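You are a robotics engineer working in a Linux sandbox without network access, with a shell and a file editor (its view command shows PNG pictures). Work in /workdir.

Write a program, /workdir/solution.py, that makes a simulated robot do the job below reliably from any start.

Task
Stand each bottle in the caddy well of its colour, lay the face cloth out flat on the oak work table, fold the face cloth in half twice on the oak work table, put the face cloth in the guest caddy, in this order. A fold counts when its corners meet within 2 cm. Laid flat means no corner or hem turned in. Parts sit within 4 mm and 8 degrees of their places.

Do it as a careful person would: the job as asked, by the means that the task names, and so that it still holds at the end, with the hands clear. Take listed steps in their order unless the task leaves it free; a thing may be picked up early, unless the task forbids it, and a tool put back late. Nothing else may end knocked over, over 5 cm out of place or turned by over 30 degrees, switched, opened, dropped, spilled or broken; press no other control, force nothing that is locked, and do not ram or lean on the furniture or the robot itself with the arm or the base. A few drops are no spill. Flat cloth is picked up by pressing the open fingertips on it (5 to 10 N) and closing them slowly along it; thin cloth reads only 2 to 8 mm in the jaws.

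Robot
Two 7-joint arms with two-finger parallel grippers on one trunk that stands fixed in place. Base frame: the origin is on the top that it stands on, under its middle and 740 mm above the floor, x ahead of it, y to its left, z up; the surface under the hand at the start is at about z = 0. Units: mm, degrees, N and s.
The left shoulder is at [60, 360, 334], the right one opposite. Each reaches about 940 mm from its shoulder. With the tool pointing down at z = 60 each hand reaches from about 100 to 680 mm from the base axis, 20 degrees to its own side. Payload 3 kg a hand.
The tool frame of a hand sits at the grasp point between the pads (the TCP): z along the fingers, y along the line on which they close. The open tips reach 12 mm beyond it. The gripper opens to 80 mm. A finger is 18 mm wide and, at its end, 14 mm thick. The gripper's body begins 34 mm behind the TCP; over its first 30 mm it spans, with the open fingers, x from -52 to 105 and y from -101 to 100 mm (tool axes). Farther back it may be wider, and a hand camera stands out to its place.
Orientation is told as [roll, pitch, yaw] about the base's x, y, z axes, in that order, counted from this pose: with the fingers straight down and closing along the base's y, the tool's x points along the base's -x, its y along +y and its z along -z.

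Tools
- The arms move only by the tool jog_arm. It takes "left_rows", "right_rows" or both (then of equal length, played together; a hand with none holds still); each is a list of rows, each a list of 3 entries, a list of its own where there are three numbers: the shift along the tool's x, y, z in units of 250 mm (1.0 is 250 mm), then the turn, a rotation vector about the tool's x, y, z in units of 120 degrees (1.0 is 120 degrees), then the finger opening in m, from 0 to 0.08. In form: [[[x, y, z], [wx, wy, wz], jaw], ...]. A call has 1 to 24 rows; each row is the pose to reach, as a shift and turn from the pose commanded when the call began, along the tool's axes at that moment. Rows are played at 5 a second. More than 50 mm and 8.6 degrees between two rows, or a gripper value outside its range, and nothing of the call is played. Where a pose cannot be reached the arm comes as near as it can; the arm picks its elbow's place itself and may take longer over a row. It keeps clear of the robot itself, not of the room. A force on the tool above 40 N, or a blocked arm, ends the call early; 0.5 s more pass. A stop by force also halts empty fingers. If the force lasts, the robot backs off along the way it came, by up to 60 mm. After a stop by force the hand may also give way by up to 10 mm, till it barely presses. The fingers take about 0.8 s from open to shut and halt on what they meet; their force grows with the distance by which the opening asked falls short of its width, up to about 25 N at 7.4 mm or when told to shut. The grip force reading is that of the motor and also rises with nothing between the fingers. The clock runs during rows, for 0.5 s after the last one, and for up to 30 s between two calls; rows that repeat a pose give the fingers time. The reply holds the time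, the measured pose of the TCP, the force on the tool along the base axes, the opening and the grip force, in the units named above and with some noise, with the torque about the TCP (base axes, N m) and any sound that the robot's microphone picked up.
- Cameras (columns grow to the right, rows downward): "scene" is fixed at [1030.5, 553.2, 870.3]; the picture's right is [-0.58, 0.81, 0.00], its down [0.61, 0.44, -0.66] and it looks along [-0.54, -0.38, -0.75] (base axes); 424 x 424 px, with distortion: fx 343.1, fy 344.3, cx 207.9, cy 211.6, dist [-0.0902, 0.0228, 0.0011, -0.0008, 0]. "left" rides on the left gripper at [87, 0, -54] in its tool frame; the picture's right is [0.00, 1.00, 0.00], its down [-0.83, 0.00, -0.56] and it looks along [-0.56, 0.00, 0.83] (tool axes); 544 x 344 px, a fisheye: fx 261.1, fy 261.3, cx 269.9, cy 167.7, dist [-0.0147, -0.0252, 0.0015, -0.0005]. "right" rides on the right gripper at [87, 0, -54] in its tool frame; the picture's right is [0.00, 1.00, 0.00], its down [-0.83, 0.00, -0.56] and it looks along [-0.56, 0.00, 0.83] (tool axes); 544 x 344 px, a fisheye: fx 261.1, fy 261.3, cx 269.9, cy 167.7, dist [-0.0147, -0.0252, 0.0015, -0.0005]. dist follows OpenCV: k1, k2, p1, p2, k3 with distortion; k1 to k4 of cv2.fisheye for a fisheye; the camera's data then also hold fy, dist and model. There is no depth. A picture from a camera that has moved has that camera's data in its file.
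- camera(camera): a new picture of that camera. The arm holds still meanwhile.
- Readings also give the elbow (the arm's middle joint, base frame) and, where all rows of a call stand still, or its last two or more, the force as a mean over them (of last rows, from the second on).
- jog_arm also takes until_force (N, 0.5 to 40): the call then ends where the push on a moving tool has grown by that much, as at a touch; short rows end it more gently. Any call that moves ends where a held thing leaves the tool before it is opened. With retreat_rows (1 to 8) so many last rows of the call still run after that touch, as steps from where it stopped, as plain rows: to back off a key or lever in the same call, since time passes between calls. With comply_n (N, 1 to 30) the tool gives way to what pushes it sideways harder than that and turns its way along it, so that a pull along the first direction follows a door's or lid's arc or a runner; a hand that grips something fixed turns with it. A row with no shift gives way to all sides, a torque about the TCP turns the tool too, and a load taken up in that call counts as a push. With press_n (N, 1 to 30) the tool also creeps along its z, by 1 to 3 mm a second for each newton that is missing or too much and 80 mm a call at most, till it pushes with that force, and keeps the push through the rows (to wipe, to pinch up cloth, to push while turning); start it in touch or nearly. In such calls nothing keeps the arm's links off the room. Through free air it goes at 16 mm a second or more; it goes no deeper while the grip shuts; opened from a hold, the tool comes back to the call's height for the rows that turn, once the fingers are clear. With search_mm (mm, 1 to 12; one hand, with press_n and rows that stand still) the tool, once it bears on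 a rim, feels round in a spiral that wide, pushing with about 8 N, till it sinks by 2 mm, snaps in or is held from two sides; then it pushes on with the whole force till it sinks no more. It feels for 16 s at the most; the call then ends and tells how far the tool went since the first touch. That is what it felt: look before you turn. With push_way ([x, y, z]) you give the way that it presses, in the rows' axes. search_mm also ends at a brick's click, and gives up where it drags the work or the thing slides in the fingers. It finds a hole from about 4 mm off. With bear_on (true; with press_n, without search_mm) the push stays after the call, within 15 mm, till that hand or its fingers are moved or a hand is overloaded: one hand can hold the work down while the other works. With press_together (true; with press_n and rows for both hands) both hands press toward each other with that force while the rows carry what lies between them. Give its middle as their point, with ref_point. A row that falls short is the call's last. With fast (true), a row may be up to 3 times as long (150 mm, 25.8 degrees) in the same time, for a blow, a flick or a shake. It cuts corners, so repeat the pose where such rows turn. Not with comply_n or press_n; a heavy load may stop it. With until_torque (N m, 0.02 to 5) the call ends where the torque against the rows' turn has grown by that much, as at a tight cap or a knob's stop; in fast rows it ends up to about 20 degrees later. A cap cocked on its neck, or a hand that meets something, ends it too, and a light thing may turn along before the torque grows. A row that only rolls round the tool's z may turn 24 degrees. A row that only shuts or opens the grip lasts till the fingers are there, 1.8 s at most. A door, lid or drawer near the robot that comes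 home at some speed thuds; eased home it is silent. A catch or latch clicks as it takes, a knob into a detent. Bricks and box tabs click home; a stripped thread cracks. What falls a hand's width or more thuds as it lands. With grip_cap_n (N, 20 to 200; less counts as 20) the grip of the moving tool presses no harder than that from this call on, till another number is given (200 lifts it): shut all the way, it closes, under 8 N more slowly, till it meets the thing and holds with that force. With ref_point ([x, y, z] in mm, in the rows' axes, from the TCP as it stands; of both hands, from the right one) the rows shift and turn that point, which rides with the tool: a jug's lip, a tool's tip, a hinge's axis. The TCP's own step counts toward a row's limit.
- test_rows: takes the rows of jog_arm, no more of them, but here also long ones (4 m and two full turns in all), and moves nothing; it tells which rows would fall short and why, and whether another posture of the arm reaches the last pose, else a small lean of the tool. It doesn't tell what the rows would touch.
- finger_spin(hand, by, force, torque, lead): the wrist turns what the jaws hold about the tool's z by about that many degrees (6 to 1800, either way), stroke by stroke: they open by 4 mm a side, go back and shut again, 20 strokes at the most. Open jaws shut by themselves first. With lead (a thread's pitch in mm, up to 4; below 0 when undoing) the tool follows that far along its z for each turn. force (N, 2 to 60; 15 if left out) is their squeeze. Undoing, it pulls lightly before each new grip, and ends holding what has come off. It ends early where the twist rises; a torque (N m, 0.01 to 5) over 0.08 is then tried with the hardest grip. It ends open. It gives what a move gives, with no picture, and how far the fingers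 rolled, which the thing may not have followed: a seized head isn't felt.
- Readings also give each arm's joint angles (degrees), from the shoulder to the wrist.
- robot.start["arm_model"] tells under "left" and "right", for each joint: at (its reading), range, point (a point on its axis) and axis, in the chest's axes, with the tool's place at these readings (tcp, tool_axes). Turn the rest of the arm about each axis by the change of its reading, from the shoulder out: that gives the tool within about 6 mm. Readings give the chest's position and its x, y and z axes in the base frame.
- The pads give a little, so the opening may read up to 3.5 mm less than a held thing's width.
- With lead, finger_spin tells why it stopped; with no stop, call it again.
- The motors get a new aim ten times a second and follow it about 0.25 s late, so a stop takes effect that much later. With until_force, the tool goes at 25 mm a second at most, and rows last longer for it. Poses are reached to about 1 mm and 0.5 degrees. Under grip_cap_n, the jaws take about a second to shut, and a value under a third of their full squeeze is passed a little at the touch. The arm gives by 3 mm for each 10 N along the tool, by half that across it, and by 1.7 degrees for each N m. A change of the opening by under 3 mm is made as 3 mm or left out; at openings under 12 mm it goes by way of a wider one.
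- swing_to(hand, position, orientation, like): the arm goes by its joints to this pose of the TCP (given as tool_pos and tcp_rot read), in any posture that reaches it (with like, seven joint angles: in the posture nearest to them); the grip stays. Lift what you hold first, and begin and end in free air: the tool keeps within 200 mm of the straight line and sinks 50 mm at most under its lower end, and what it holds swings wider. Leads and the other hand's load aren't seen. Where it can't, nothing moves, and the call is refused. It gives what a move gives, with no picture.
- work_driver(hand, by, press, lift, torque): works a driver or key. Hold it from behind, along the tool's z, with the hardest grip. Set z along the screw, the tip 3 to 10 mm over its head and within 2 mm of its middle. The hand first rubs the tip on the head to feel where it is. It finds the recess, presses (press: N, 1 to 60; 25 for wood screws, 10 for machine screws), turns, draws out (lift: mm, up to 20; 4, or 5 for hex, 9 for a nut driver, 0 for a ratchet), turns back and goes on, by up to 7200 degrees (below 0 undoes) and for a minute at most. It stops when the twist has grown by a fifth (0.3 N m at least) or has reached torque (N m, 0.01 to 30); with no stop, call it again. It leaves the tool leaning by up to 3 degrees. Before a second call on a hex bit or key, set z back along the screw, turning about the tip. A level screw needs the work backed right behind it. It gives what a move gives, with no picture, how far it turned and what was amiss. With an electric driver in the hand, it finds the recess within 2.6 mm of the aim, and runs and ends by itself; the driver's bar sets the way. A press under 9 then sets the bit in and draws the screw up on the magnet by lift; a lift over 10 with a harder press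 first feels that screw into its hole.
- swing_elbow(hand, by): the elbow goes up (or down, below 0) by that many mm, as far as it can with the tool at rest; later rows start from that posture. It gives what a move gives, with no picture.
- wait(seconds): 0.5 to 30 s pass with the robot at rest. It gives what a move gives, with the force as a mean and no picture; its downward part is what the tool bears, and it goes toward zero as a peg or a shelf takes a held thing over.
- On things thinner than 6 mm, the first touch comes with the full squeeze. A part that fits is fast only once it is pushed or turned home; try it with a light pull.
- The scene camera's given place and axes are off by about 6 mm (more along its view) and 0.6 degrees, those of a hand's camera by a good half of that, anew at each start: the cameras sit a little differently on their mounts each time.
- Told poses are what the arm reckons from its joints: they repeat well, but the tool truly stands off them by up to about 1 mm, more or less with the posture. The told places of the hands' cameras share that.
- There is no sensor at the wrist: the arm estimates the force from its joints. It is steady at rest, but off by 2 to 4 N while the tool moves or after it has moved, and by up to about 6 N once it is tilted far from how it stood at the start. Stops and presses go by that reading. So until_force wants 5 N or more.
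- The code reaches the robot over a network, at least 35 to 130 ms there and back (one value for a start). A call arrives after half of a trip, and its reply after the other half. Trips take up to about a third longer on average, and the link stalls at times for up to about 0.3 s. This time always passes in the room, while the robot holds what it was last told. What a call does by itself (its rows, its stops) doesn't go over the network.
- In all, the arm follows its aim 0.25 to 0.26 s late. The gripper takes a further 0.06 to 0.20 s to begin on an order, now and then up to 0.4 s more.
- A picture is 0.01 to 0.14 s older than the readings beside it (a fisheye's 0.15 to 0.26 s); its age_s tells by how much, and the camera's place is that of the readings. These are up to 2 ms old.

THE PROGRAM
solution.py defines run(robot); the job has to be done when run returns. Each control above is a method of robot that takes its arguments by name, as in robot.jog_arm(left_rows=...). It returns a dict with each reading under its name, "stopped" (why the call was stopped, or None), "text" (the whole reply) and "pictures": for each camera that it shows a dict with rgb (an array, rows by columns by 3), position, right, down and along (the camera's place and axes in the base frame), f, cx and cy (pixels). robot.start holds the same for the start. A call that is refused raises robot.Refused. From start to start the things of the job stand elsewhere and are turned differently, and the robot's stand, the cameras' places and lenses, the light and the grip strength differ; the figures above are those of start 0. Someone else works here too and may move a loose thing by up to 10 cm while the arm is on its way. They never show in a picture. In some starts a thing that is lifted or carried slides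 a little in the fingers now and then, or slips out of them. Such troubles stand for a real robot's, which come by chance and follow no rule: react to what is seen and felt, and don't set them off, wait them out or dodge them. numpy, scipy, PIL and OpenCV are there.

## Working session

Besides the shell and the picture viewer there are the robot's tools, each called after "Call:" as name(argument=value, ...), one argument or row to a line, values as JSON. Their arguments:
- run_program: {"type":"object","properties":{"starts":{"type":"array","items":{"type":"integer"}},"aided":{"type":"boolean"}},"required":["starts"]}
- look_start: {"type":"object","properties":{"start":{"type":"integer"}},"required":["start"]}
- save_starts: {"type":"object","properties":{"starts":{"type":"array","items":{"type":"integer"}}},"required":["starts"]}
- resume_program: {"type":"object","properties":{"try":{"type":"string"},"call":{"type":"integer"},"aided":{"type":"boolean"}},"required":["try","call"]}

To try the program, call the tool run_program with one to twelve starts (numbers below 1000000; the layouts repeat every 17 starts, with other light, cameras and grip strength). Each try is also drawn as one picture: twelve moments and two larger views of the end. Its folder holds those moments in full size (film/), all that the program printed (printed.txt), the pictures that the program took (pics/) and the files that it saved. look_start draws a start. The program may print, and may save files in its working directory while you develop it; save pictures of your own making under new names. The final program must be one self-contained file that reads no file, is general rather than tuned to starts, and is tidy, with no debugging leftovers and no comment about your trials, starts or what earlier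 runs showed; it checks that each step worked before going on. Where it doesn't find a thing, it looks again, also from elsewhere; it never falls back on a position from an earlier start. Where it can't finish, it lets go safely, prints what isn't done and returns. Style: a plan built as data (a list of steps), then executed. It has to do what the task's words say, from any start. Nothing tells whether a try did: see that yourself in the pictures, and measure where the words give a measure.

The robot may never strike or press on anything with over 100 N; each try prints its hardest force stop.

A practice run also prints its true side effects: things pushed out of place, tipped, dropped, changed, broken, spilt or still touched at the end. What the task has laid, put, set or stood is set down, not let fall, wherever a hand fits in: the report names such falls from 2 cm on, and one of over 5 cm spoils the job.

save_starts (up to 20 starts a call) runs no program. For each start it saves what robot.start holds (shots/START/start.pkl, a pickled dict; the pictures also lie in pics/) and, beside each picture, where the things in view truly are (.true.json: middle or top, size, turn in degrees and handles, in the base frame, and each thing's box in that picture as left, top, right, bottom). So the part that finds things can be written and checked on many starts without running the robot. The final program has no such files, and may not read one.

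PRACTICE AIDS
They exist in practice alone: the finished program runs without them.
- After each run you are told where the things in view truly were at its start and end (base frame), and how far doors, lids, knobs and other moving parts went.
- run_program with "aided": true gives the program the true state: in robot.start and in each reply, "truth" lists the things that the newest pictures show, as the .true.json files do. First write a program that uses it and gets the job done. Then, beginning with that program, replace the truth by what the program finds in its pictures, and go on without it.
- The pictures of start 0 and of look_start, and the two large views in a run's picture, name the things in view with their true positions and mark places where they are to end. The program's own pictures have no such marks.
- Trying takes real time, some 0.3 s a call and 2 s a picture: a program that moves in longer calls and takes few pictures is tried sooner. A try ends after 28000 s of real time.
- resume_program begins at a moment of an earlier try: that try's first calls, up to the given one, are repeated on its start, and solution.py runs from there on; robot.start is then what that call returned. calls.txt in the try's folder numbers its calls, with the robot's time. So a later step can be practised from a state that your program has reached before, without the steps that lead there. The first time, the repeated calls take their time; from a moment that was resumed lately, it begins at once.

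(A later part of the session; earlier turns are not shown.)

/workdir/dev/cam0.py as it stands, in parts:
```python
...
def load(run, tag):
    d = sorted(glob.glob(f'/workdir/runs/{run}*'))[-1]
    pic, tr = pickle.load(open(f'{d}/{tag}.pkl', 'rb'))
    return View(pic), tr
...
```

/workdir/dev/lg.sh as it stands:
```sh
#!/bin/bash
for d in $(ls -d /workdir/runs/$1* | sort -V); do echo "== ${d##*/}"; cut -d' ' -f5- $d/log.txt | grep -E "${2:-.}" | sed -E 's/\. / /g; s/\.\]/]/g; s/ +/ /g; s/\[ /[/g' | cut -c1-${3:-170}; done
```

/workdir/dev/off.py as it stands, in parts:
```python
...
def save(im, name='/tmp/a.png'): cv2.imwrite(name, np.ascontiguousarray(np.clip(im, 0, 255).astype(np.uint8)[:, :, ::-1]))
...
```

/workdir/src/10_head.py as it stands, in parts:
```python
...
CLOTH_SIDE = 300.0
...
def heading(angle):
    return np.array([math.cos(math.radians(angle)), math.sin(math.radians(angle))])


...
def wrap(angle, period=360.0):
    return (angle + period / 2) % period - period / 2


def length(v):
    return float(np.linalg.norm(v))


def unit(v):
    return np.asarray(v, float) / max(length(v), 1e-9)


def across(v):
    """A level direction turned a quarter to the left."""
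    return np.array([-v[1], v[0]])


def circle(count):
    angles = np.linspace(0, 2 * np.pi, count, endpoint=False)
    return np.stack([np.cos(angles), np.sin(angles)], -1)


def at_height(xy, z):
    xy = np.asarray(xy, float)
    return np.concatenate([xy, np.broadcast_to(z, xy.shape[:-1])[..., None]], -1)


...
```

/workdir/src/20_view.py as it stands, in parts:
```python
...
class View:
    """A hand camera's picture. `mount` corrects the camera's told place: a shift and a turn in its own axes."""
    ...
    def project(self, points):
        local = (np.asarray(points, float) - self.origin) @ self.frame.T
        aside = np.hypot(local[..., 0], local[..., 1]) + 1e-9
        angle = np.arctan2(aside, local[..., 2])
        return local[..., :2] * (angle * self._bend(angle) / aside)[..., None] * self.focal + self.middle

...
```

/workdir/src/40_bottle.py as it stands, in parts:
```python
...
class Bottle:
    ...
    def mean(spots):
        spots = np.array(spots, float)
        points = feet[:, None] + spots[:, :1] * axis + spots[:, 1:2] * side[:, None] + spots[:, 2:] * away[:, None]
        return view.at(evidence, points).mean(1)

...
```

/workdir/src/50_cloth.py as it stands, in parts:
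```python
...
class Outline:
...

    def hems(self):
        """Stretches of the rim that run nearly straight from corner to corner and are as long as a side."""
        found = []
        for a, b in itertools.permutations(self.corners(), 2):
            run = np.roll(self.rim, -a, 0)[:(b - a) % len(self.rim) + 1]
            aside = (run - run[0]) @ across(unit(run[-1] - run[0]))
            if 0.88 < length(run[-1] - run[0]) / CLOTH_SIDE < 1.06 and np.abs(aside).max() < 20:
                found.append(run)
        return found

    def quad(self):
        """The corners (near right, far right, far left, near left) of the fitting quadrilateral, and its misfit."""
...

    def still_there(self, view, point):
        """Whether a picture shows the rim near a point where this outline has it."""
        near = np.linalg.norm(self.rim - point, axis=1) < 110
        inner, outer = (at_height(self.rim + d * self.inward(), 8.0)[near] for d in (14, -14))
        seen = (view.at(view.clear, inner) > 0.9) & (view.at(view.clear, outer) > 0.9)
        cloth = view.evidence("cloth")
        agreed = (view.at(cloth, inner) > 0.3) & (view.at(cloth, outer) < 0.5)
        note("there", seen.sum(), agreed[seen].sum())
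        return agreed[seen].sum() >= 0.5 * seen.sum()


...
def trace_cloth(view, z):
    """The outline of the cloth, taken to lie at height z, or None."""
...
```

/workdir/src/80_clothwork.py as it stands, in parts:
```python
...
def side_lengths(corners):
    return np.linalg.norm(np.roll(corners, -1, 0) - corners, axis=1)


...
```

```bash
cd /workdir; dev/lg.sh 019 "FOLD|SLID|STOWED|NIP|HIGH|^IN|VAR|SETB|!" 100 | sed 's/| True//' | paste -sd' ' | sed 's/== /\n/g'; for s in 4 10 5 11; do grep nip runs/019_start$s/log.txt | tail -1; done
python3 - <<'EOF'
import glob
from PIL import Image
order=[0,6,1,7,2,8,3,9,4,10,5,11]
W=Image.new('RGB',(6*250,4*220))
for i,s in enumerate(order):
    fs=sorted(glob.glob(f'runs/019_start{s}/my_p*.png'))
    im=Image.open(fs[-1]); W.paste(im.crop((172,30,372,206)).resize((250,220),Image.LANCZOS),(i//2*250,(i%2)*440))
    im=Image.open(fs[-4]); W.paste(im.crop((72,0,472,344)).resize((250,220),Image.LANCZOS),(i//2*250,(i%2)*440+220))
W.save('/tmp/a.png')
EOF
```

```text
019_start0 FOLD1 [1 -3 19] [0 11 7]   FOLD2 [-3 -1 11] [6 7 10] [1 -5 20] 13   VAR 0  SLID [-4 -1 11] [6 7 11] [0 -6 20] 14   NIP [-3 -1 11] [7 6 11] [0 -7 20] 15 |  HIGH [3 1 9] [14 7 10] [6 -5 19] 16 |  IN [3 -3 13] [14 2 13] [5 -16 20] 20 |  STOWED [3 -3 13] [14 2 12] [5 -15 19] 19  [1.72 -9.28] was [340.56 -324.5 ] mid [0 -10] bay [3 
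019_start1 FOLD1 [-2 8 17] [-4 8 16]   FOLD2 [-5 9 6] [1 18 6] [6 8 19] 18   VAR 1  SLID [-5 9 6] [1 18 6] [5 8 18] 18   NIP [-6 9 6] [1 18 6] [4 5 19] 18 |  HIGH [17 34 -14] [25 42 -16] [19 58 8] 61 |  IN [27 12 0] [31 25 0] [33 54 3] 63 |  STOWED [27 12 0] [31 25 0] [34 57 1] 66 | False [0.59 -27.75] was [290.73 -425.59] mid [0 -32] bay [ 
019_start2 FOLD1 [0 0 11] [3 6 6]   FOLD2 [0 1 9] [8 15 10] [9 3 20] 17   VAR 2  SLID [0 1 9] [8 15 9] [8 3 20] 17   NIP [0 1 9] [8 15 10] [7 0 20] 17 |  HIGH [10 21 1] [19 37 -4] [8 41 29] 42 |  IN [13 21 17] [24 33 12] [10 11 24] 41 |  STOWED [13 21 17] [24 33 12] [9 11 24] 41  [-2.43 -3.87] was [341.42 -376.41] mid [-3 -8] bay  
019_start3 FOLD1 [4 5 8] [2 10 15]   FOLD2 [5 6 3] [7 16 5] [5 8 18] 17   VAR 3  SLID [5 5 3] [6 16 5] [4 8 18] 17   NIP [5 5 3] [6 16 5] [4 6 19] 17 |  HIGH [112 163 -45] [128 159 -45] [32 99 16] 204 |  IN [97 173 -5] [108 170 16] [11 90 29] 201 |  STOWED [97 174 -5] [107 169 15] [11 94 23] 200 | False [17.54 49.07] was [291.24 -375.25] mid [15 41 
019_start4 FOLD1 [-2 3 15] [-2 9 16]   FOLD2 [-3 4 8] [5 18 5] [7 9 19] 19   VAR 4  SLID [3 4 7] [18 -4 5] [7 -6 18] 18   NIP [3 4 8] [18 -3 5] [7 -5 19] 18 |  HIGH [4 8 20] [21 -3 21] [6 2 35] 21 |  IN [5 -2 8] [19 -10 5] [2 -7 20] 21 |  STOWED [5 -2 8] [19 -10 4] [2 -7 20] 21  [1.12 9.2 ] was [340.44 -424.8 ] mid [-2 10] bay [340 
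019_start5 FOLD1 [0 5 10] [-2 9 16]   FOLD2 [0 5 6] [7 18 5] [10 10 20] 19   VAR 5  SLID [-1 -5 5] [-6 -18 5] [-10 -9 19] 19   NIP [-7 -5 9] [-19 -11 4] [-17 7 43] 22 |  HIGH [-28 -113 64] [-38 -121 61] [-36 -98 99] 127 |  IN [-17 -147 3] [-27 -155 1] [-25 -132 39] 157 |  STOWED [-17 -152 -16] [-18 -164 -15] [-18 -151 -3] 165 | False [1.52 28.36] was [340.4 -375.04] mid  
019_start6 FOLD1 [-4 -1 17] [3 9 5]   FOLD2 [-5 0 9] [1 12 9] [-3 1 19] 13   VAR 0  SLID [-6 -1 9] [1 11 9] [-5 -2 20] 14   NIP [-6 -1 10] [2 10 10] [-4 -4 20] 15 |  HIGH [1 6 11] [14 15 7] [2 -5 17] 23 |  IN [1 2 13] [14 11 11] [1 -12 17] 26 |  STOWED [1 2 13] [14 11 11] [1 -12 17] 26  [1.97 -7.94] was [340.69 -375.53] mid [0 -10] bay [3 
019_start7 FOLD1 [1 4 11] [2 12 15]   FOLD2 [1 4 5] [3 14 8] [2 6 19] 14   VAR 1  SLID [1 4 5] [3 14 8] [1 4 18] 14   NIP [2 4 5] [4 14 8] [1 1 19] 15 |  HIGH [20 25 -8] [26 42 -8] [1 51 30] 51 |  IN [23 24 5] [26 54 0] [5 52 17] 60 |  STOWED [23 24 6] [26 54 0] [5 60 12] 60  [2.05 -7.9 ] was [290.68 -424.99] mid [-1 -12] bay [2 
019_start8 FOLD1 [-4 4 7] [4 5 7]   FOLD2 [-3 4 7] [12 13 11] [14 9 20] 18   VAR 2  SLID [-3 4 7] [11 14 11] [13 9 20] 18   NIP [-3 5 7] [11 14 11] [16 4 21] 19 |  HIGH [-7 22 -4] [14 49 -3] [23 59 16] 63 |  IN [6 25 2] [30 31 5] [34 22 18] 43 |  STOWED [5 25 1] [28 32 3] [33 25 15] 43  [8.61 3.89] was [341.58 -424.53] mid [8 2] bay [340.0 
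019_start9 FOLD1 [-2 6 16] [-14 12 0]   FOLD2 [-4 6 11] [6 25 10] [21 13 20] 26   VAR 3  SLID [-4 5 11] [3 25 10] [19 15 19] 25   NIP [-4 5 12] [4 24 10] [17 8 20] 24 |  HIGH [-22 19 5] [-24 59 8] [-22 64 44] 68 |  IN [-16 21 0] [-24 38 25] [-19 10 32] 45 |  STOWED [-16 20 -1] [-26 38 26] [-20 10 35] 46  [-13.76 0.73] was [292.48 -425.32] mid [-14 -4] 
019_start10 FOLD1 [-1 5 18] [2 10 7]   FOLD2 [-4 6 6] [-1 10 10] [-4 3 19] 10   VAR 4  SLID [5 5 6] [9 1 10] [0 5 19] 10   NIP [5 4 6] [9 0 10] [-2 6 19] 13 |  HIGH [7 1 19] [13 -5 22] [0 7 32] 18 |  IN [8 -5 5] [13 -7 9] [-2 3 19] 18 |  STOWED [8 -6 5] [13 -8 9] [-1 3 19] 18  [0.98 11.57] was [291.68 -424.94] mid [0 12] bay [290. 
019_start11 FOLD1 [-1 10 15] [-1 9 14]   FOLD2 [-3 9 5] [4 16 7] [7 11 19] 16   VAR 5  SLID [3 -9 6] [-4 -17 7] [-7 -10 18] 17   NIP [3 -8 5] [-9 -11 6] [-11 2 38] 17 |  HIGH [6 -12 19] [-3 -15 23] [3 2 57] 18 |  IN [4 -17 8] [-6 -22 14] [0 -5 48] 23 |  STOWED [8 -16 2] [4 -26 0] [3 -19 13] 26  [-1.98 9.16] was [290.31 -325.28] mid [0 10] bay [29
[177s w526 c73 p17] nip [(np.float64(22.7), 11.5)] 
[173s w501 c73 p17] nip [(np.float64(24.8), 12.9)] 
[195s w598 c83 p19] nip [(np.float64(23.9), 9.9)] 
[194s w590 c83 p19] nip [(np.float64(23.4), 10.7)] 
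```

View /tmp/a.png

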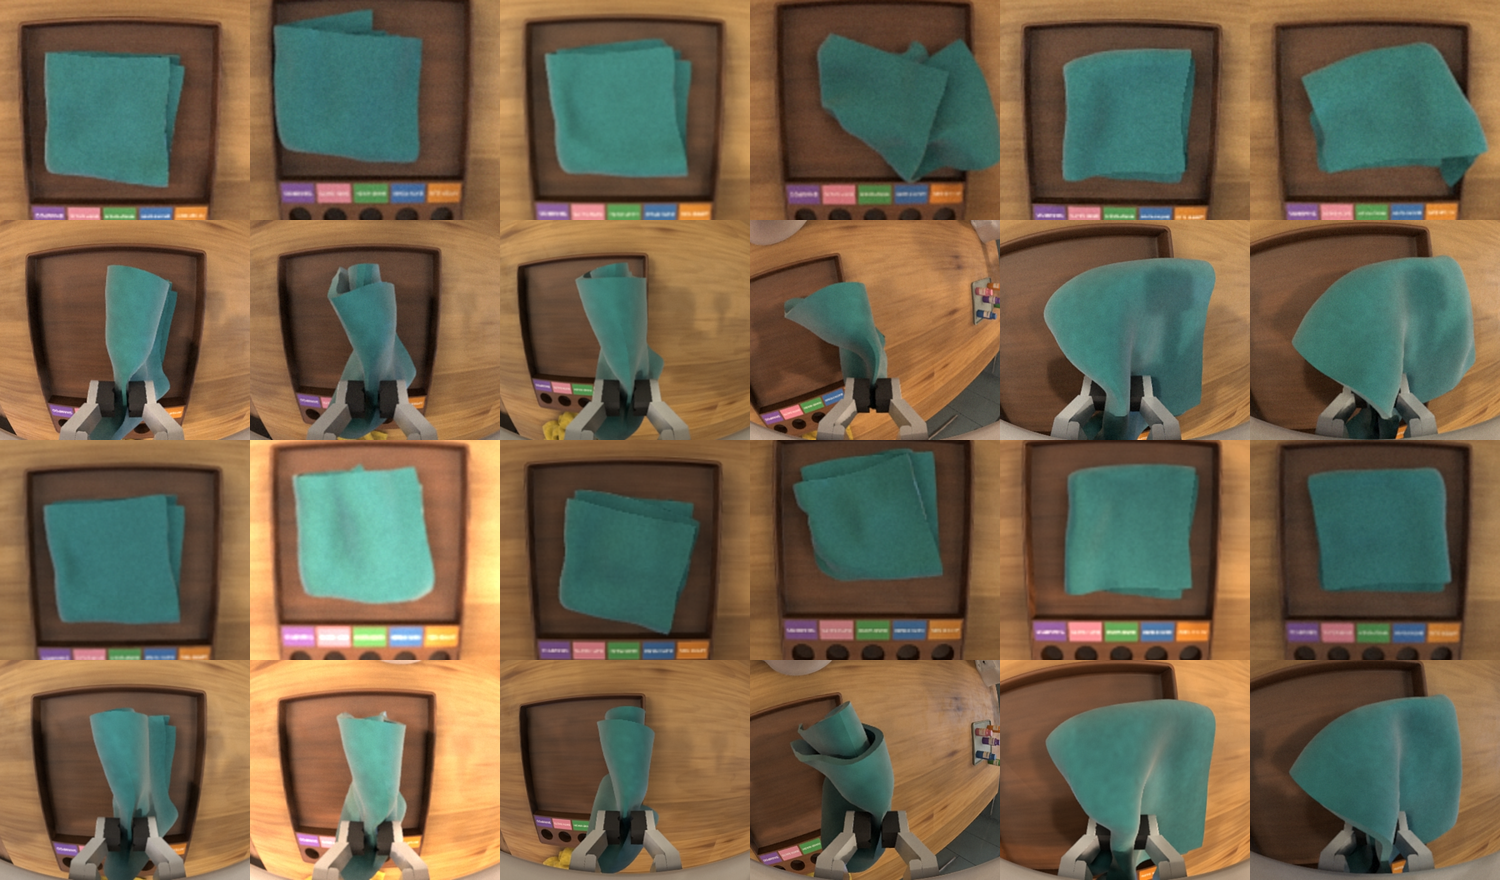

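```bash
cd /workdir; cat dev/off.py; cat > dev/moved.py <<'EOF'
import sys, glob, pickle, numpy as np
for d in sorted(glob.glob(f'/workdir/runs/{sys.argv[1]}*')):
    last = {}; out = []
    for f in sorted(glob.glob(d + '/p???.pkl')):
        pic, tr = pickle.load(open(f, 'rb'))
        for x in tr or []:
            if 'centre' not in x: continue
            c = np.array(x['centre']); n = x['name']
            if n in last and 8 < np.linalg.norm(c[:2] - last[n][:2]) < 125 and c[2] < 50 and last[n][2] < 50 and not (n == 'face cloth' and x['lies_open'] != lo):
                out.append((f[-7:-4], n[:9], (c - last[n])[:2].tolist()))
            last[n] = c
            if n == 'face cloth': lo = x['lies_open']
    print(d.split('/')[-1], out)
EOF
python3 dev/moved.py 018; python3 dev/moved.py 017; python3 dev/moved.py 016;  python3 dev/moved.py 009
```

```text
import glob, os, pickle, time
for f in sorted(glob.glob('/workdir/src/*.py')): exec(compile(open(f).read(), f, 'exec'))
np.set_printoptions(precision=2, suppress=True, linewidth=200)
def ld(d, t, mount=np.zeros(6), gains=None):
    pic, tr = pickle.load(open(f'{d}/{t}.pkl', 'rb'))
    T = {}
    for x in tr or []: T.setdefault(x['name'], {}).update(x)
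    return View(pic, mount, oak_gains(pic['rgb']) if gains is None else gains, pic.get('opening', 80.)), T
def save(im, name='/tmp/a.png'): cv2.imwrite(name, np.ascontiguousarray(np.clip(im, 0, 255).astype(np.uint8)[:, :, ::-1]))
RUNS = [d for d in sorted(glob.glob('/workdir/runs/00[67]*')) if os.path.exists(d + '/sr.pkl')]
018_start11 [('037', 'after sun', [-6.0, -10.0]), ('037', 'bath foam', [-4.0, -11.0]), ('037', 'hand wash', [-3.0, -10.0]), ('037', 'bath salt', [-1.0, -11.0]), ('037', 'shampoo b', [0.0, -11.0]), ('037', 'guest cad', [-3.0, -16.0])]
018_start12 [('036', 'after sun', [-8.0, -11.0]), ('036', 'bath foam', [-6.0, -11.0]), ('036', 'hand wash', [-5.0, -12.0]), ('036', 'bath salt', [-2.0, -12.0]), ('036', 'shampoo b', [0.0, -11.0]), ('036', 'guest cad', [-4.0, -17.0])]
018_start15 [('025', 'face clot', [84.0, -13.0]), ('035', 'after sun', [-7.0, -11.0]), ('035', 'bath foam', [-5.0, -11.0]), ('035', 'hand wash', [-4.0, -11.0]), ('035', 'bath salt', [-2.0, -10.0]), ('035', 'shampoo b', [-1.0, -10.0]), ('035', 'guest cad', [-4.0, -15.0])]
018_start19 [('037', 'after sun', [-9.0, -14.0]), ('037', 'bath foam', [-7.0, -14.0]), ('037', 'hand wash', [-5.0, -14.0]), ('037', 'bath salt', [-3.0, -14.0]), ('037', 'shampoo b', [-1.0, -14.0]), ('037', 'guest cad', [-5.0, -20.0])]
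018_start20 [('022', 'after sun', [8.0, 7.0]), ('042', 'after sun', [-8.0, -12.0]), ('042', 'bath foam', [-6.0, -11.0]), ('042', 'hand wash', [-4.0, -11.0]), ('042', 'bath salt', [-2.0, -12.0]), ('042', 'shampoo b', [0.0, -12.0]), ('042', 'guest cad', [-4.0, -18.0])]
018_start6 [('036', 'after sun', [-7.0, -11.0]), ('036', 'bath foam', [-5.0, -11.0]), ('036', 'hand wash', [-4.0, -11.0]), ('036', 'bath salt', [-1.0, -11.0]), ('036', 'shampoo b', [0.0, -11.0]), ('036', 'guest cad', [-4.0, -16.0])]
017_start103 [('014', 'bath foam', [83.0, 78.0]), ('025', 'hand wash', [15.0, 1.0]), ('030', 'bath foam', [11.0, 14.0])]
017_start104 []
017_start105 []
017_start23 []
017_start28 []
017_start7 []
016_start23 []
009_start0 []
009_start13 []
009_start23 []
009_start28 []
009_start7 []
009_start8 []
```

```bash
cd /workdir; cat > dev/t6.py <<'EOF'
exec(open('/workdir/dev/off.py').read())
import re
def note(*a): pass
def pv(d, n):
    pic, tr = pickle.load(open(f'{d}/p{n:03d}.pkl', 'rb'))
    T = {}
    for x in tr or []: T.setdefault(x['name'], {}).update(x)
    return View(pic, pic['mount'], pic['gains'], pic['opening']), T
def pics(prefixes, tag):
    for p in prefixes:
        for d in sorted(glob.glob(f'/workdir/runs/{p}*')):
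            for l in open(d + '/log.txt'):
                if re.search(tag, l): yield d, int(re.search(r' p(\d+)\]', l).group(1))
def local(o, near=10, far=55):
    rough = o.quad()[0]; out = []
    for k, c in enumerate(rough):
        N, O = [], []
        for nb in (rough[k - 1], rough[(k + 1) % 4]):
            u = unit(nb - c); a, s = (o.rim - c) @ u, (o.rim - c) @ across(u)
            on = (a > near) & (a < far) & (np.abs(s) < np.minimum(a, 25))
            sl, of = np.polyfit(a[on], s[on], 1)
            N.append(across(u) - sl * u); O.append(of)
        out.append(c + np.linalg.solve(N, O))
    return np.array(out)
if __name__ == '__main__':
    E1, E2 = [], []; ims = []
    for d, n in pics(['018', '019'], 'quad.*open 1.0'):
        v, T = pv(d, n); o = trace_cloth(v, 6.0); t = np.array(T['face cloth']['own_corners'])[[3, 2, 1, 0], :2]
        E1.append((o.quad()[0] - t).ravel()); E2.append((local(o) - t).ravel())
        im = cv2.resize(v.picture['rgb'], None, fx=2, fy=2)
        for p in v.project(at_height(t, 3.)): cv2.circle(im, tuple((p * 2 + .5).astype(int)), 2, (255, 0, 0), -1)
        for p in v.project(at_height(local(o), 6.)): cv2.circle(im, tuple((p * 2 + .5).astype(int)), 2, (255, 255, 0), -1)
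        ims.append(im[0:560, 260:830])
    for E in (E1, E2): print(np.mean(E, 0), np.std(E, 0))
    save(np.vstack([np.hstack(ims[:3]), np.hstack(ims[12:15])]))
EOF
python3 dev/t6.py
```

```text
[ 3.68 -4.51 -1.04 -1.79 -3.05 -5.32 -0.31 -9.82] [0.55 0.99 0.94 0.96 1.67 0.92 0.65 1.09]
[ 0.6  -0.5  -0.3  -1.21  2.37  2.11  0.23  1.2 ] [0.6  0.95 0.78 0.9  1.01 1.18 0.65 1.08]
```

View /tmp/a.png

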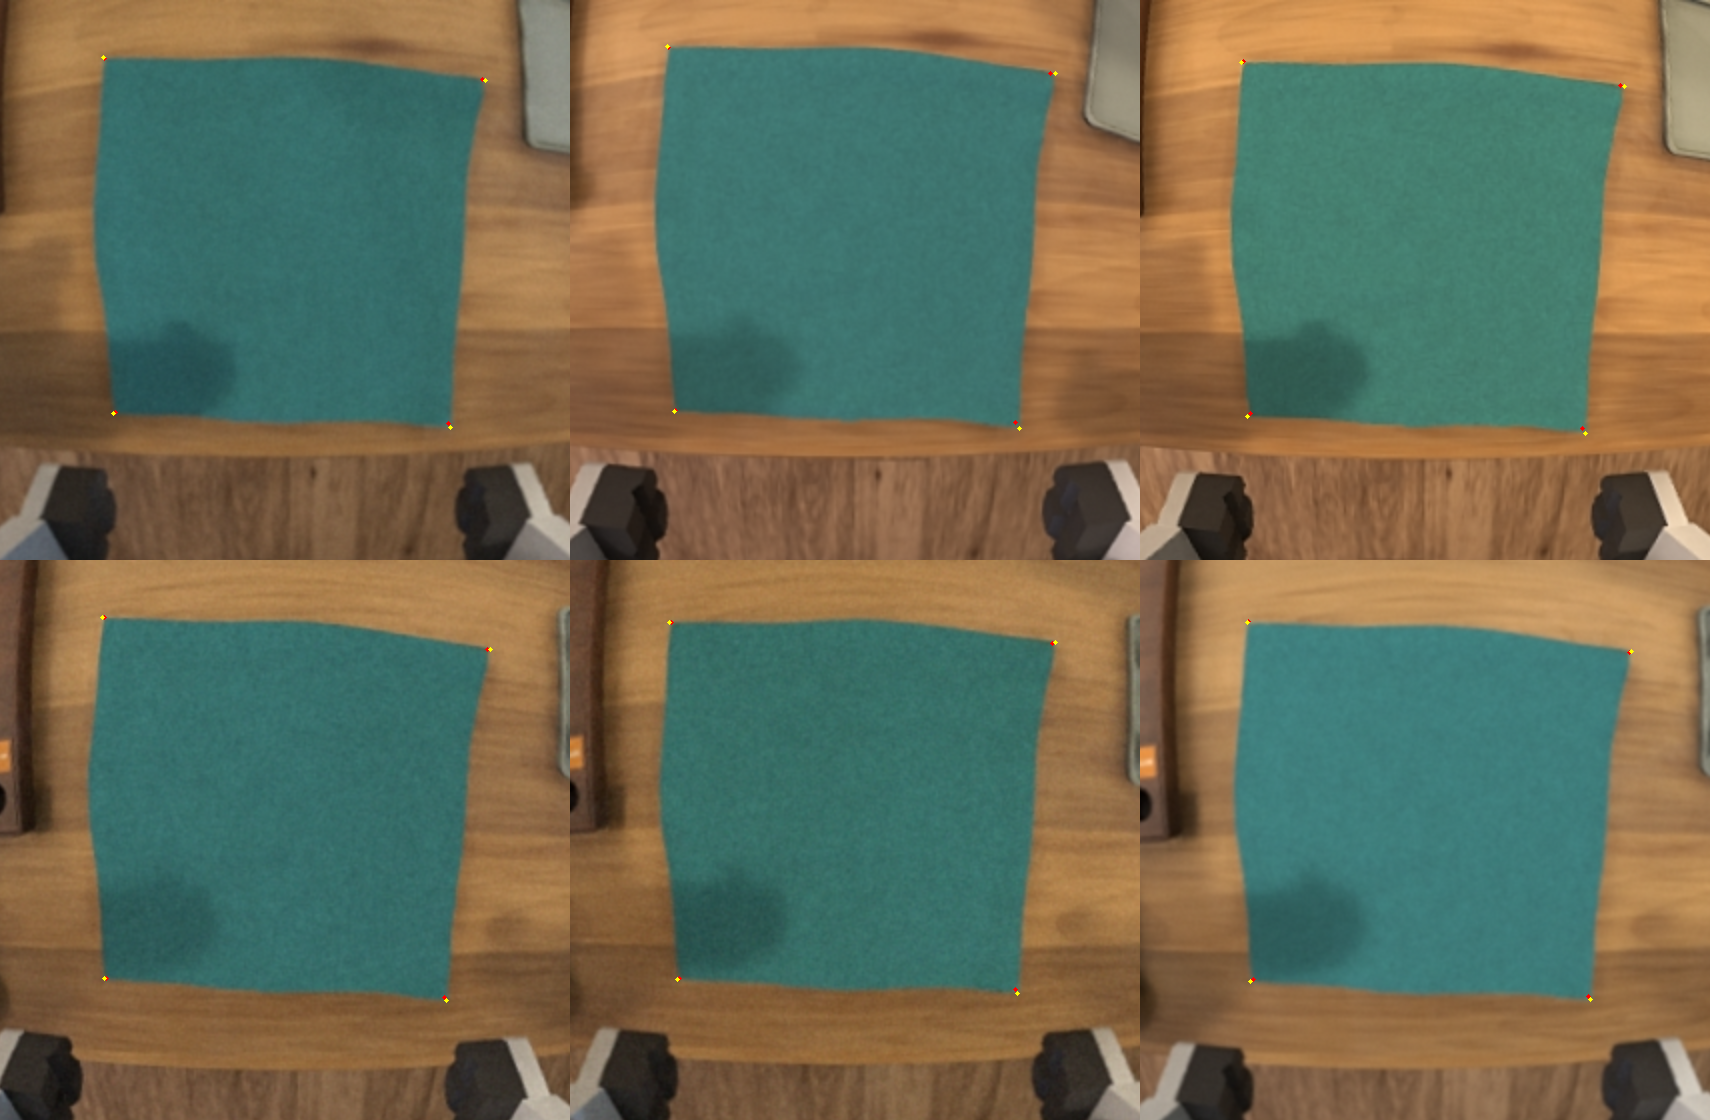

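```bash
cd /workdir; for r in 013 014 015; do dev/lg.sh $r "^over|GAP1|GAP2" 75 | sed 's/shift.*//; s/shi.*//' | paste -sd' ' | sed 's/== /\n/g'; done; python3 - <<'EOF'
import glob,re
from PIL import Image
order=[9,8,2,4,10,6]
W=Image.new('RGB',(3*544,4*344))
for i,s in enumerate(order):
    d=f'runs/019_start{s}'
    n=[int(re.search(r' p(\d+)\]', l).group(1)) for l in open(d+'/log.txt') if 'FOLD1' in l][0]
    W.paste(Image.open(f'{d}/my_p{n+1:03d}.png'),(i%3*544,i//3*688))
    W.paste(Image.open(f'{d}/my_p{n+2:03d}.png').crop((172,50,372,176)).resize((544,344),Image.LANCZOS),(i%3*544,i//3*688+344))
W.save('/tmp/a.png')
EOF
```

```text
013_start0 over [174 -61 8] [206 -55 91]  GAP1 30 16 24 [175 -61 8] [195 -61 9]  over2 4.4 [26 52 27] [138 123 11] [197 -60 8]  GAP2 -1 48 55 30 36 [3 -12 8] [138 121 10] [197 -61 8]  
013_start17 over [24 -12 27] [21 -9 8]  GAP1 36 22 24 [-1 -3 11] [-6 -2 14]  over2 5.3 [30 28 52] [28 24 62] [-5 0 14]  GAP2 -1 48 70 30 36 [2 14 20] [-2 -12 12] [-8 1 7]  
013_start34 over [26 -18 23] [29 -11 8]  GAP1 44 30 24 [-12 -3 11] [2 -2 15]  over2 9.2 [-12 -52 25] [-12 -44 38] [-14 0 9]  GAP2 1 48 55 30 36 [4 14 14] [11 25 0] [-15 -2 9]  
013_start51 over [14 -5 27] [16 0 20]  GAP1 30 16 30 [-8 -6 15] [-10 6 8]  over2 4.1 [-62 -160 4] [-22 -56 17] [-9 -4 9]  GAP2 1 48 70 30 42 [-68 -148 0] [-14 -45 18] [-9 -4 7]  
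013_start68 over [24 -9 31] [21 -6 14]  GAP1 36 22 30 [-3 0 7] [-6 4 15]  over2 11.3 [15 37 43] [10 24 52] [-9 4 10]  GAP2 -1 48 55 30 42 [1 -3 29] [-2 -20 13] [-8 4 12]  
013_start85 over [28 -12 33] [26 -10 14]  GAP1 44 30 30 [0 4 7] [-4 4 16]  over2 7.5 [29 59 23] [23 53 37] [-7 5 10]  GAP2 -1 48 70 30 42 [-5 -5 23] [-8 -24 2] [-7 5 8] 

014_start0 over [26 4 28] [25 6 13]  GAP1 36 26 28 [0 5 8] [-7 8 15]  over2 7.4 [5 -45 24] [-8 -11 46] [0 5 7]  GAP2 1 42 45 26 38 [2 3 24] [-5 15 8] [1 5 6]  
014_start17 over [30 -7 11] [25 -1 14]  GAP1 36 26 28 [8 4 15] [-5 8 14]  over2 7.6 [-6 -48 37] [-6 -23 51] [8 4 13]  GAP2 1 42 60 26 38 [0 7 20] [-1 18 10] [7 6 8]  
014_start34 over [27 5 29] [23 5 12]  GAP1 36 26 28 [0 5 7] [-7 8 15]  over2 11.3 [6 -53 38] [0 0 37] [1 5 7]  GAP2 1 42 75 26 38 [-2 1 20] [-5 9 9] [1 5 5]  
014_start51 over [28 6 29] [23 6 13]  GAP1 36 26 28 [1 7 7] [-9 9 16]  over2 7.3 [6 -42 22] [-10 1 35] [1 6 6]  GAP2 1 42 45 26 38 [0 7 20] [-10 12 6] [1 6 5]  
014_start68 over [24 -7 11] [29 3 18]  GAP1 36 26 28 [6 3 20] [-4 8 13]  over2 6.5 [17 -66 43] [-12 -44 43] [6 3 17]  GAP2 1 42 60 26 38 [-3 2 21] [-3 18 14] [5 6 9]  
014_start85 over [27 -7 11] [25 4 20]  GAP1 36 26 28 [7 5 17] [6 12 12]  over2 8.1 [-82 -148 1] [17 1 34] [7 2 17]  GAP2 1 42 75 26 38 [-79 -121 0] [53 11 0] [8 2 17] 

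015_start1 over [26 2 12] [23 5 14]  GAP1 36 26 28 [2 7 18] [-10 10 14]  over2 10.1 [10 -62 23] [-4 -15 51] [1 7 18]  GAP2 1 48 66 33 38 [0 -2 21] [-9 4 10] [-1 9 11]  
015_start2 over [29 2 13] [25 5 13]  GAP1 36 26 28 [-1 4 11] [-8 6 15]  over2 7.2 [7 -59 24] [-4 -14 40] [0 4 12]  GAP2 1 48 66 33 38 [-2 -3 22] [-6 6 11] [-2 5 7]  
015_start3 over [27 0 33] [21 8 23]  GAP1 36 26 28 [-1 6 8] [-21 15 1]  over2 6.5 [11 -62 23] [-17 -8 37] [-1 6 8]  GAP2 1 48 66 33 38 [1 -1 20] [-19 0 7] [-1 7 7]  
015_start4 over [27 5 29] [21 6 12]  GAP1 36 26 28 [-1 6 9] [-9 9 15]  over2 7.6 [10 -60 27] [-8 -16 45] [0 7 9]  GAP2 1 48 66 33 38 [1 -3 21] [-8 3 8] [0 6 6]  
015_start7 over [25 3 29] [21 5 20]  GAP1 36 26 28 [-2 5 6] [-12 12 1]  over2 10.1 [5 -58 32] [-7 -8 41] [-2 5 6]  GAP2 1 48 66 33 38 [0 -2 18] [-14 4 10] [-2 5 5]  
015_start9 over [26 1 31] [20 5 22]  GAP1 36 26 28 [-3 10 5] [-19 11 1]  over2 4.6 [16 -72 23] [-17 -28 56] [-3 11 5]  GAP2 1 48 66 33 38 [3 9 18] [-21 12 7] [-2 11 4] 
```

View /tmp/a.png

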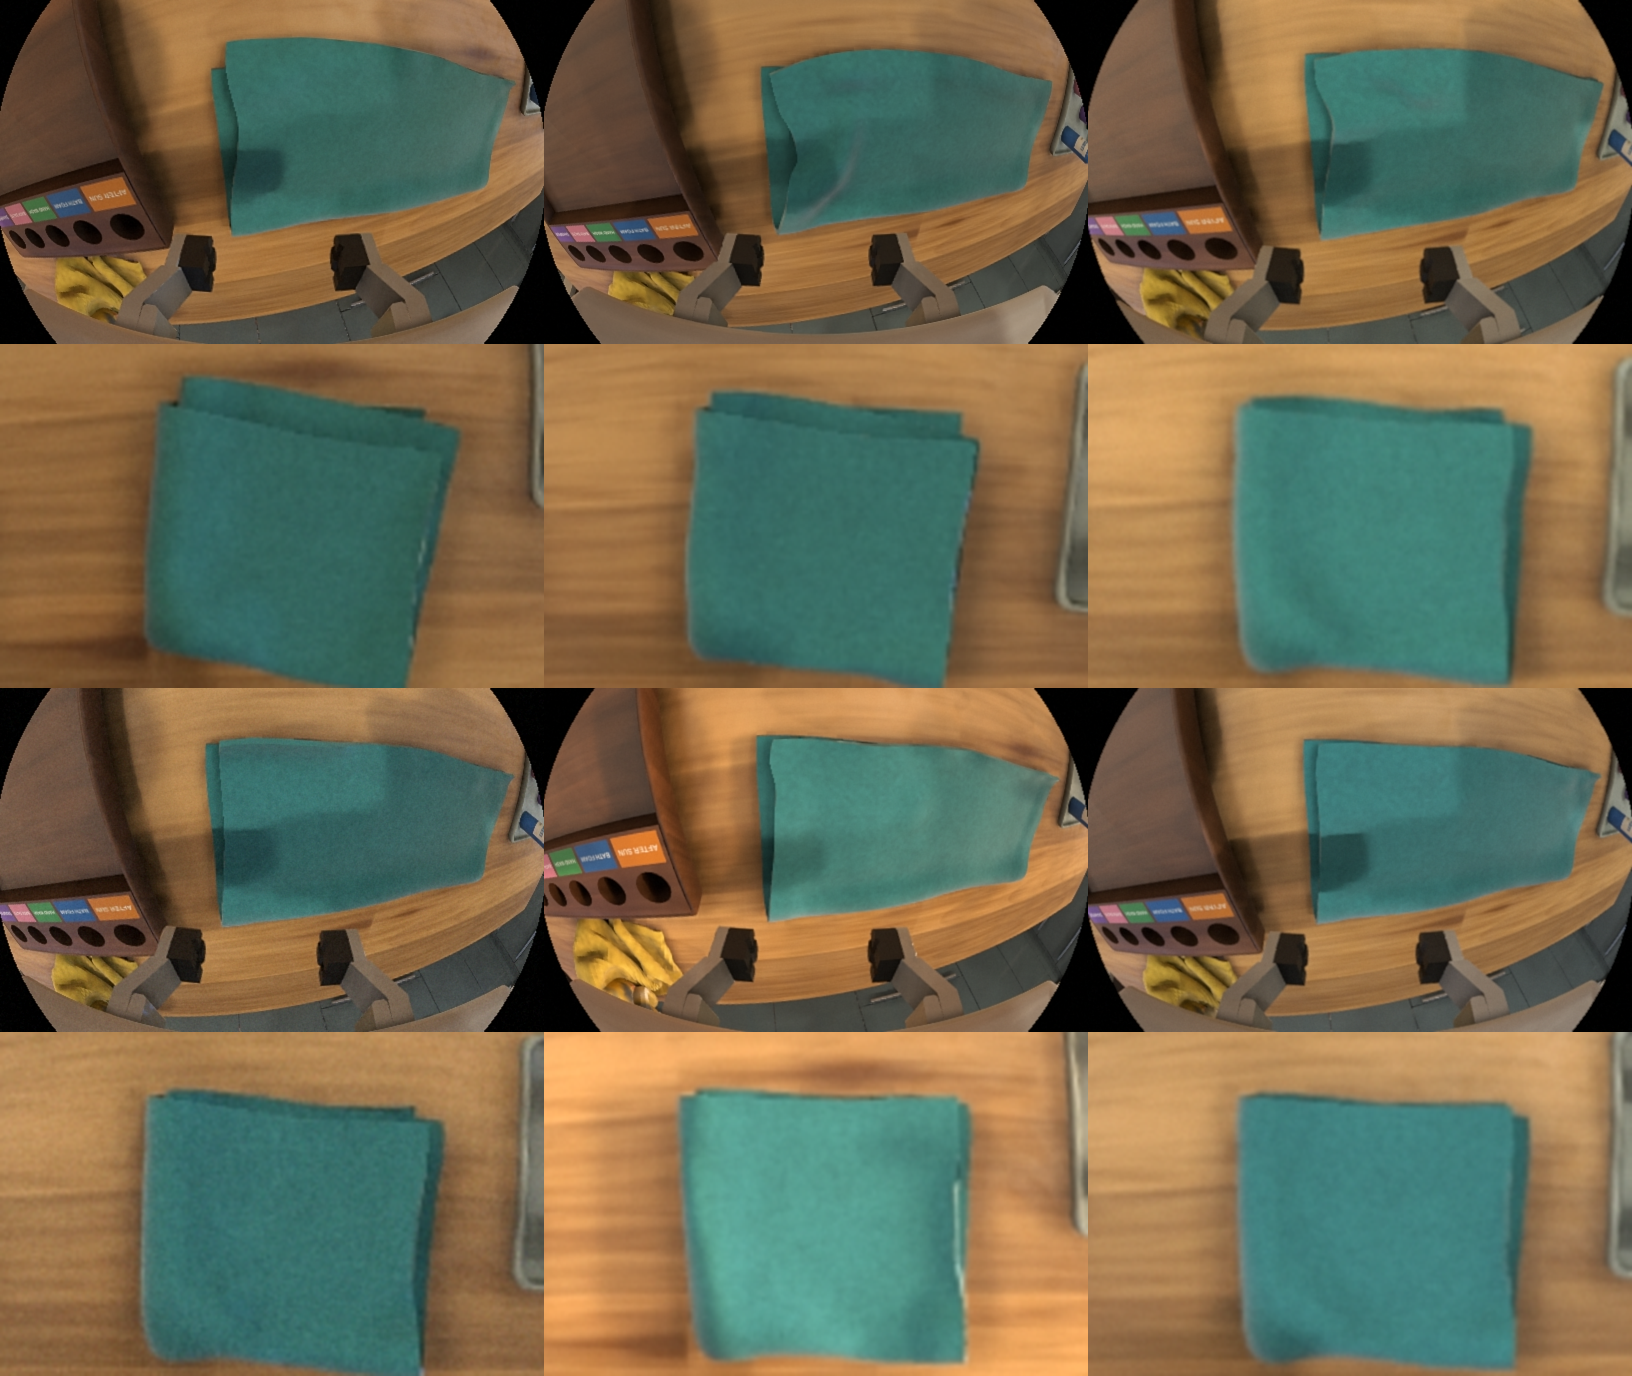

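```bash
cd /workdir; python3 - <<'EOF'
s=open('src/50_cloth.py').read()
a=s.index('    def hems(self):'); b=s.index('    def still_there')
s=s[:a]+'''    def run(self, start, end):
        """The rim anticlockwise from one place to another."""
        a, b = (np.linalg.norm(self.rim - place, axis=1).argmin() for place in (start, end))
        return np.vstack([start, np.roll(self.rim, -a, 0)[1:(b - a) % len(self.rim)], end])

    def hems(self):
        """Stretches of the rim that run nearly straight from corner to corner and are as long as a side."""
        found = []
        for start, end in itertools.permutations(self.rim[self.corners()], 2):
            run = self.run(start, end)
            if 0.88 < length(end - start) / CLOTH_SIDE < 1.06 and np.abs((run - start) @ across(unit(end - start))).max() < 20:
                found.append(run)
        return found

    def _meeting(self, corner, ways, near, far):
        """Where the lines meet that fit the rim on both sides of a rough corner."""
        normals, offsets = [], []
        for way in ways:
            along, aside = (self.rim - corner) @ way, (self.rim - corner) @ across(way)
            on = (along > near) & (along < far) & (np.abs(aside) < np.minimum(along, 35))
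            slope, offset = np.polyfit(along[on], aside[on], 1) if on.sum() > 8 else (0.0, 0.0)
            normals.append(across(way) - np.clip(slope, -0.4, 0.4) * way)
            offsets.append(offset)
        return corner + np.linalg.solve(normals, offsets)

    def quad(self):
        """Its corners if it is four-sided (near right, far right, far left, near left), and how far it is from that."""
        centre, _, angle = cv2.minAreaRect(self.rim.astype(np.float32))
        ways = [heading(wrap(angle, 90.0) + turn) for turn in (0, 90, 180, 270)]
        half = [((self.rim - centre) @ way).max() for way in ways]
        corners = np.array([self._meeting(centre - half[k] * ways[k] - half[k - 3] * ways[k - 3], (ways[k], ways[k - 3]), 20, 70)
                            for k in range(4)])
        off_sides = max(abs(cv2.pointPolygonTest(corners.astype(np.float32), tuple(point), True)) for point in self.rim)
        off_corners = np.linalg.norm(corners[:, None] - self.rim, axis=2).min(1).max()
        return corners, max(off_sides, off_corners)

'''+s[b:]
open('src/50_cloth.py','w').write(s)
EOF
cat > dev/t7.py <<'EOF'
__name__ = 'x'
exec(open('/workdir/dev/t6.py').read())
E = []
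for d, n in pics(['018', '019'], 'quad.*open 1.0'):
    v, T = pv(d, n); o = trace_cloth(v, 6.0); t = np.array(T['face cloth']['own_corners'])[[3, 2, 1, 0], :2]
    c, m = o.quad(); E.append([*(c - t).ravel(), m, *side_lengths(c)])
print(np.mean(E, 0), np.std(E, 0), sep='\n')
for tag, z in (('FOLD1', 10), ('FOLD2', 15), ('STOWED', 20)):
    for d, n in pics(['018', '019'], tag):
        v, T = pv(d, n); o = trace_cloth(v, z); t = np.array(T['face cloth']['own_corners'])[:, :2]
        c, m = o.quad()
        print(tag, d[-8:], round(m), side_lengths(c).round(), *( [t[1] - t[0], t[2] - t[3], c[0] - t[3], c[3] - t[0]] if tag == 'FOLD1' else [round(max(length(a - b) for a in t for b in t))]))
EOF
python3 dev/t7.py | sed -E 's/\. / /g; s/\.\]/]/g; s/ +/ /g; s/\[ /[/g'
```

```text
[0.53 -0.4 -0.31 -1.31 1.87 2.13 0.23 0.53 12.7 299.14 299.87 297.43 299.88]
[0.54 0.8 0.81 1.03 1.12 1.1 0.64 1.03 0.66 1.07 1.59 0.75 0.81]
FOLD1 _start11 6 [146 307 146 301] [-2 0] [4 3] [0.37 1.17] [-0.74 5.21]
FOLD1 _start12 5 [150 309 147 304] [-6 5] [0 3] [-2.59 2.25] [-6.76 8.12]
FOLD1 _start15 6 [146 307 145 305] [-1 5] [5 6] [2.38 0.7 ] [0.61 8.86]
FOLD1 _start19 7 [148 309 146 301] [-1 0] [4 4] [1.03 -0.58] [-1.33 2.09]
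FOLD1 _start20 5 [146 305 147 302] [0 2] [4 5] [-0.17 1.45] [0.35 5.82]
FOLD1 8_start6 7 [147 308 148 302] [-6 3] [4 4] [2.21 1 ] [-7.49 4.24]
FOLD1 9_start0 6 [147 307 144 301] [1 -3] [0 11] [-1.14 2.37] [-0.83 4.13]
FOLD1 9_start1 6 [151 310 148 307] [-2 8] [-4 8] [-6.32 1.23] [-6.89 10.2 ]
FOLD1 _start10 7 [147 307 147 304] [-1 5] [2 10] [0.96 2.96] [-4.42 8.8 ]
FOLD1 _start11 6 [148 308 148 308] [-1 10] [-1 9] [-3.72 1.78] [-3.54 11.83]
FOLD1 9_start2 5 [145 307 146 300] [0 0] [3 6] [3.33 -1.16] [1.17 3.14]
FOLD1 9_start3 8 [148 307 148 307] [4 5] [2 10] [-1.13 0.56] [0.09 9.53]
FOLD1 9_start4 7 [149 308 145 306] [-2 3] [-2 9] [-5.28 2.46] [-0.52 7.72]
FOLD1 9_start5 6 [149 309 147 308] [0 5] [-2 9] [-4.53 1.42] [-0.61 9.69]
FOLD1 9_start6 8 [146 309 146 302] [-4 -1] [3 9] [1.16 0.25] [-6.15 3.73]
FOLD1 9_start7 6 [146 305 144 306] [1 4] [2 12] [-1.15 1.87] [0.52 8.09]
FOLD1 9_start8 10 [136 306 147 303] [-4 4] [4 5] [2.33 2.61] [-2.07 9.41]
FOLD1 9_start9 11 [151 308 144 303] [-2 6] [-14 12] [-14.53 2.99] [-2.3 9.95]
FOLD2 _start11 7 [151 148 154 156] 15
FOLD2 _start12 11 [154 158 153 158] 15
FOLD2 _start15 8 [154 152 153 163] 14
FOLD2 _start19 7 [150 151 152 158] 17
FOLD2 _start20 8 [151 156 151 162] 15
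FOLD2 8_start6 11 [155 151 153 159] 16
FOLD2 9_start0 11 [148 154 156 158] 13
FOLD2 9_start1 11 [153 154 158 162] 18
FOLD2 _start10 7 [155 153 153 158] 10
FOLD2 _start11 12 [154 154 159 161] 16
FOLD2 9_start2 10 [153 151 156 157] 17
FOLD2 9_start3 8 [150 159 149 161] 17
FOLD2 9_start4 10 [152 157 155 161] 19
FOLD2 9_start5 8 [154 156 155 160] 19
FOLD2 9_start6 9 [154 153 152 159] 13
FOLD2 9_start7 8 [150 155 148 160] 14
FOLD2 9_start8 15 [152 150 161 159] 18
FOLD2 9_start9 11 [153 150 163 161] 26
STOWED _start11 10 [147 150 155 163] 21
STOWED _start12 13 [146 146 153 164] 22
STOWED _start15 16 [138 146 159 166] 24
STOWED _start19 11 [138 146 161 161] 20
STOWED _start20 14 [145 149 154 163] 22
STOWED 8_start6 10 [148 143 156 158] 24
STOWED 9_start0 10 [143 148 158 162] 19
STOWED 9_start1 45 [147 164 111 174] 66
STOWED _start10 17 [145 156 164 155] 18
STOWED _start11 12 [144 164 151 161] 26
STOWED 9_start2 11 [144 154 154 160] 41
STOWED 9_start3 70 [189 223 147 185] 200
STOWED 9_start4 9 [141 152 163 153] 21
STOWED 9_start5 52 [166 144 107 183] 165
STOWED 9_start6 14 [147 148 157 168] 26
STOWED 9_start7 12 [143 160 155 142] 60
STOWED 9_start8 15 [147 136 168 163] 43
STOWED 9_start9 10 [130 143 152 163] 46
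```

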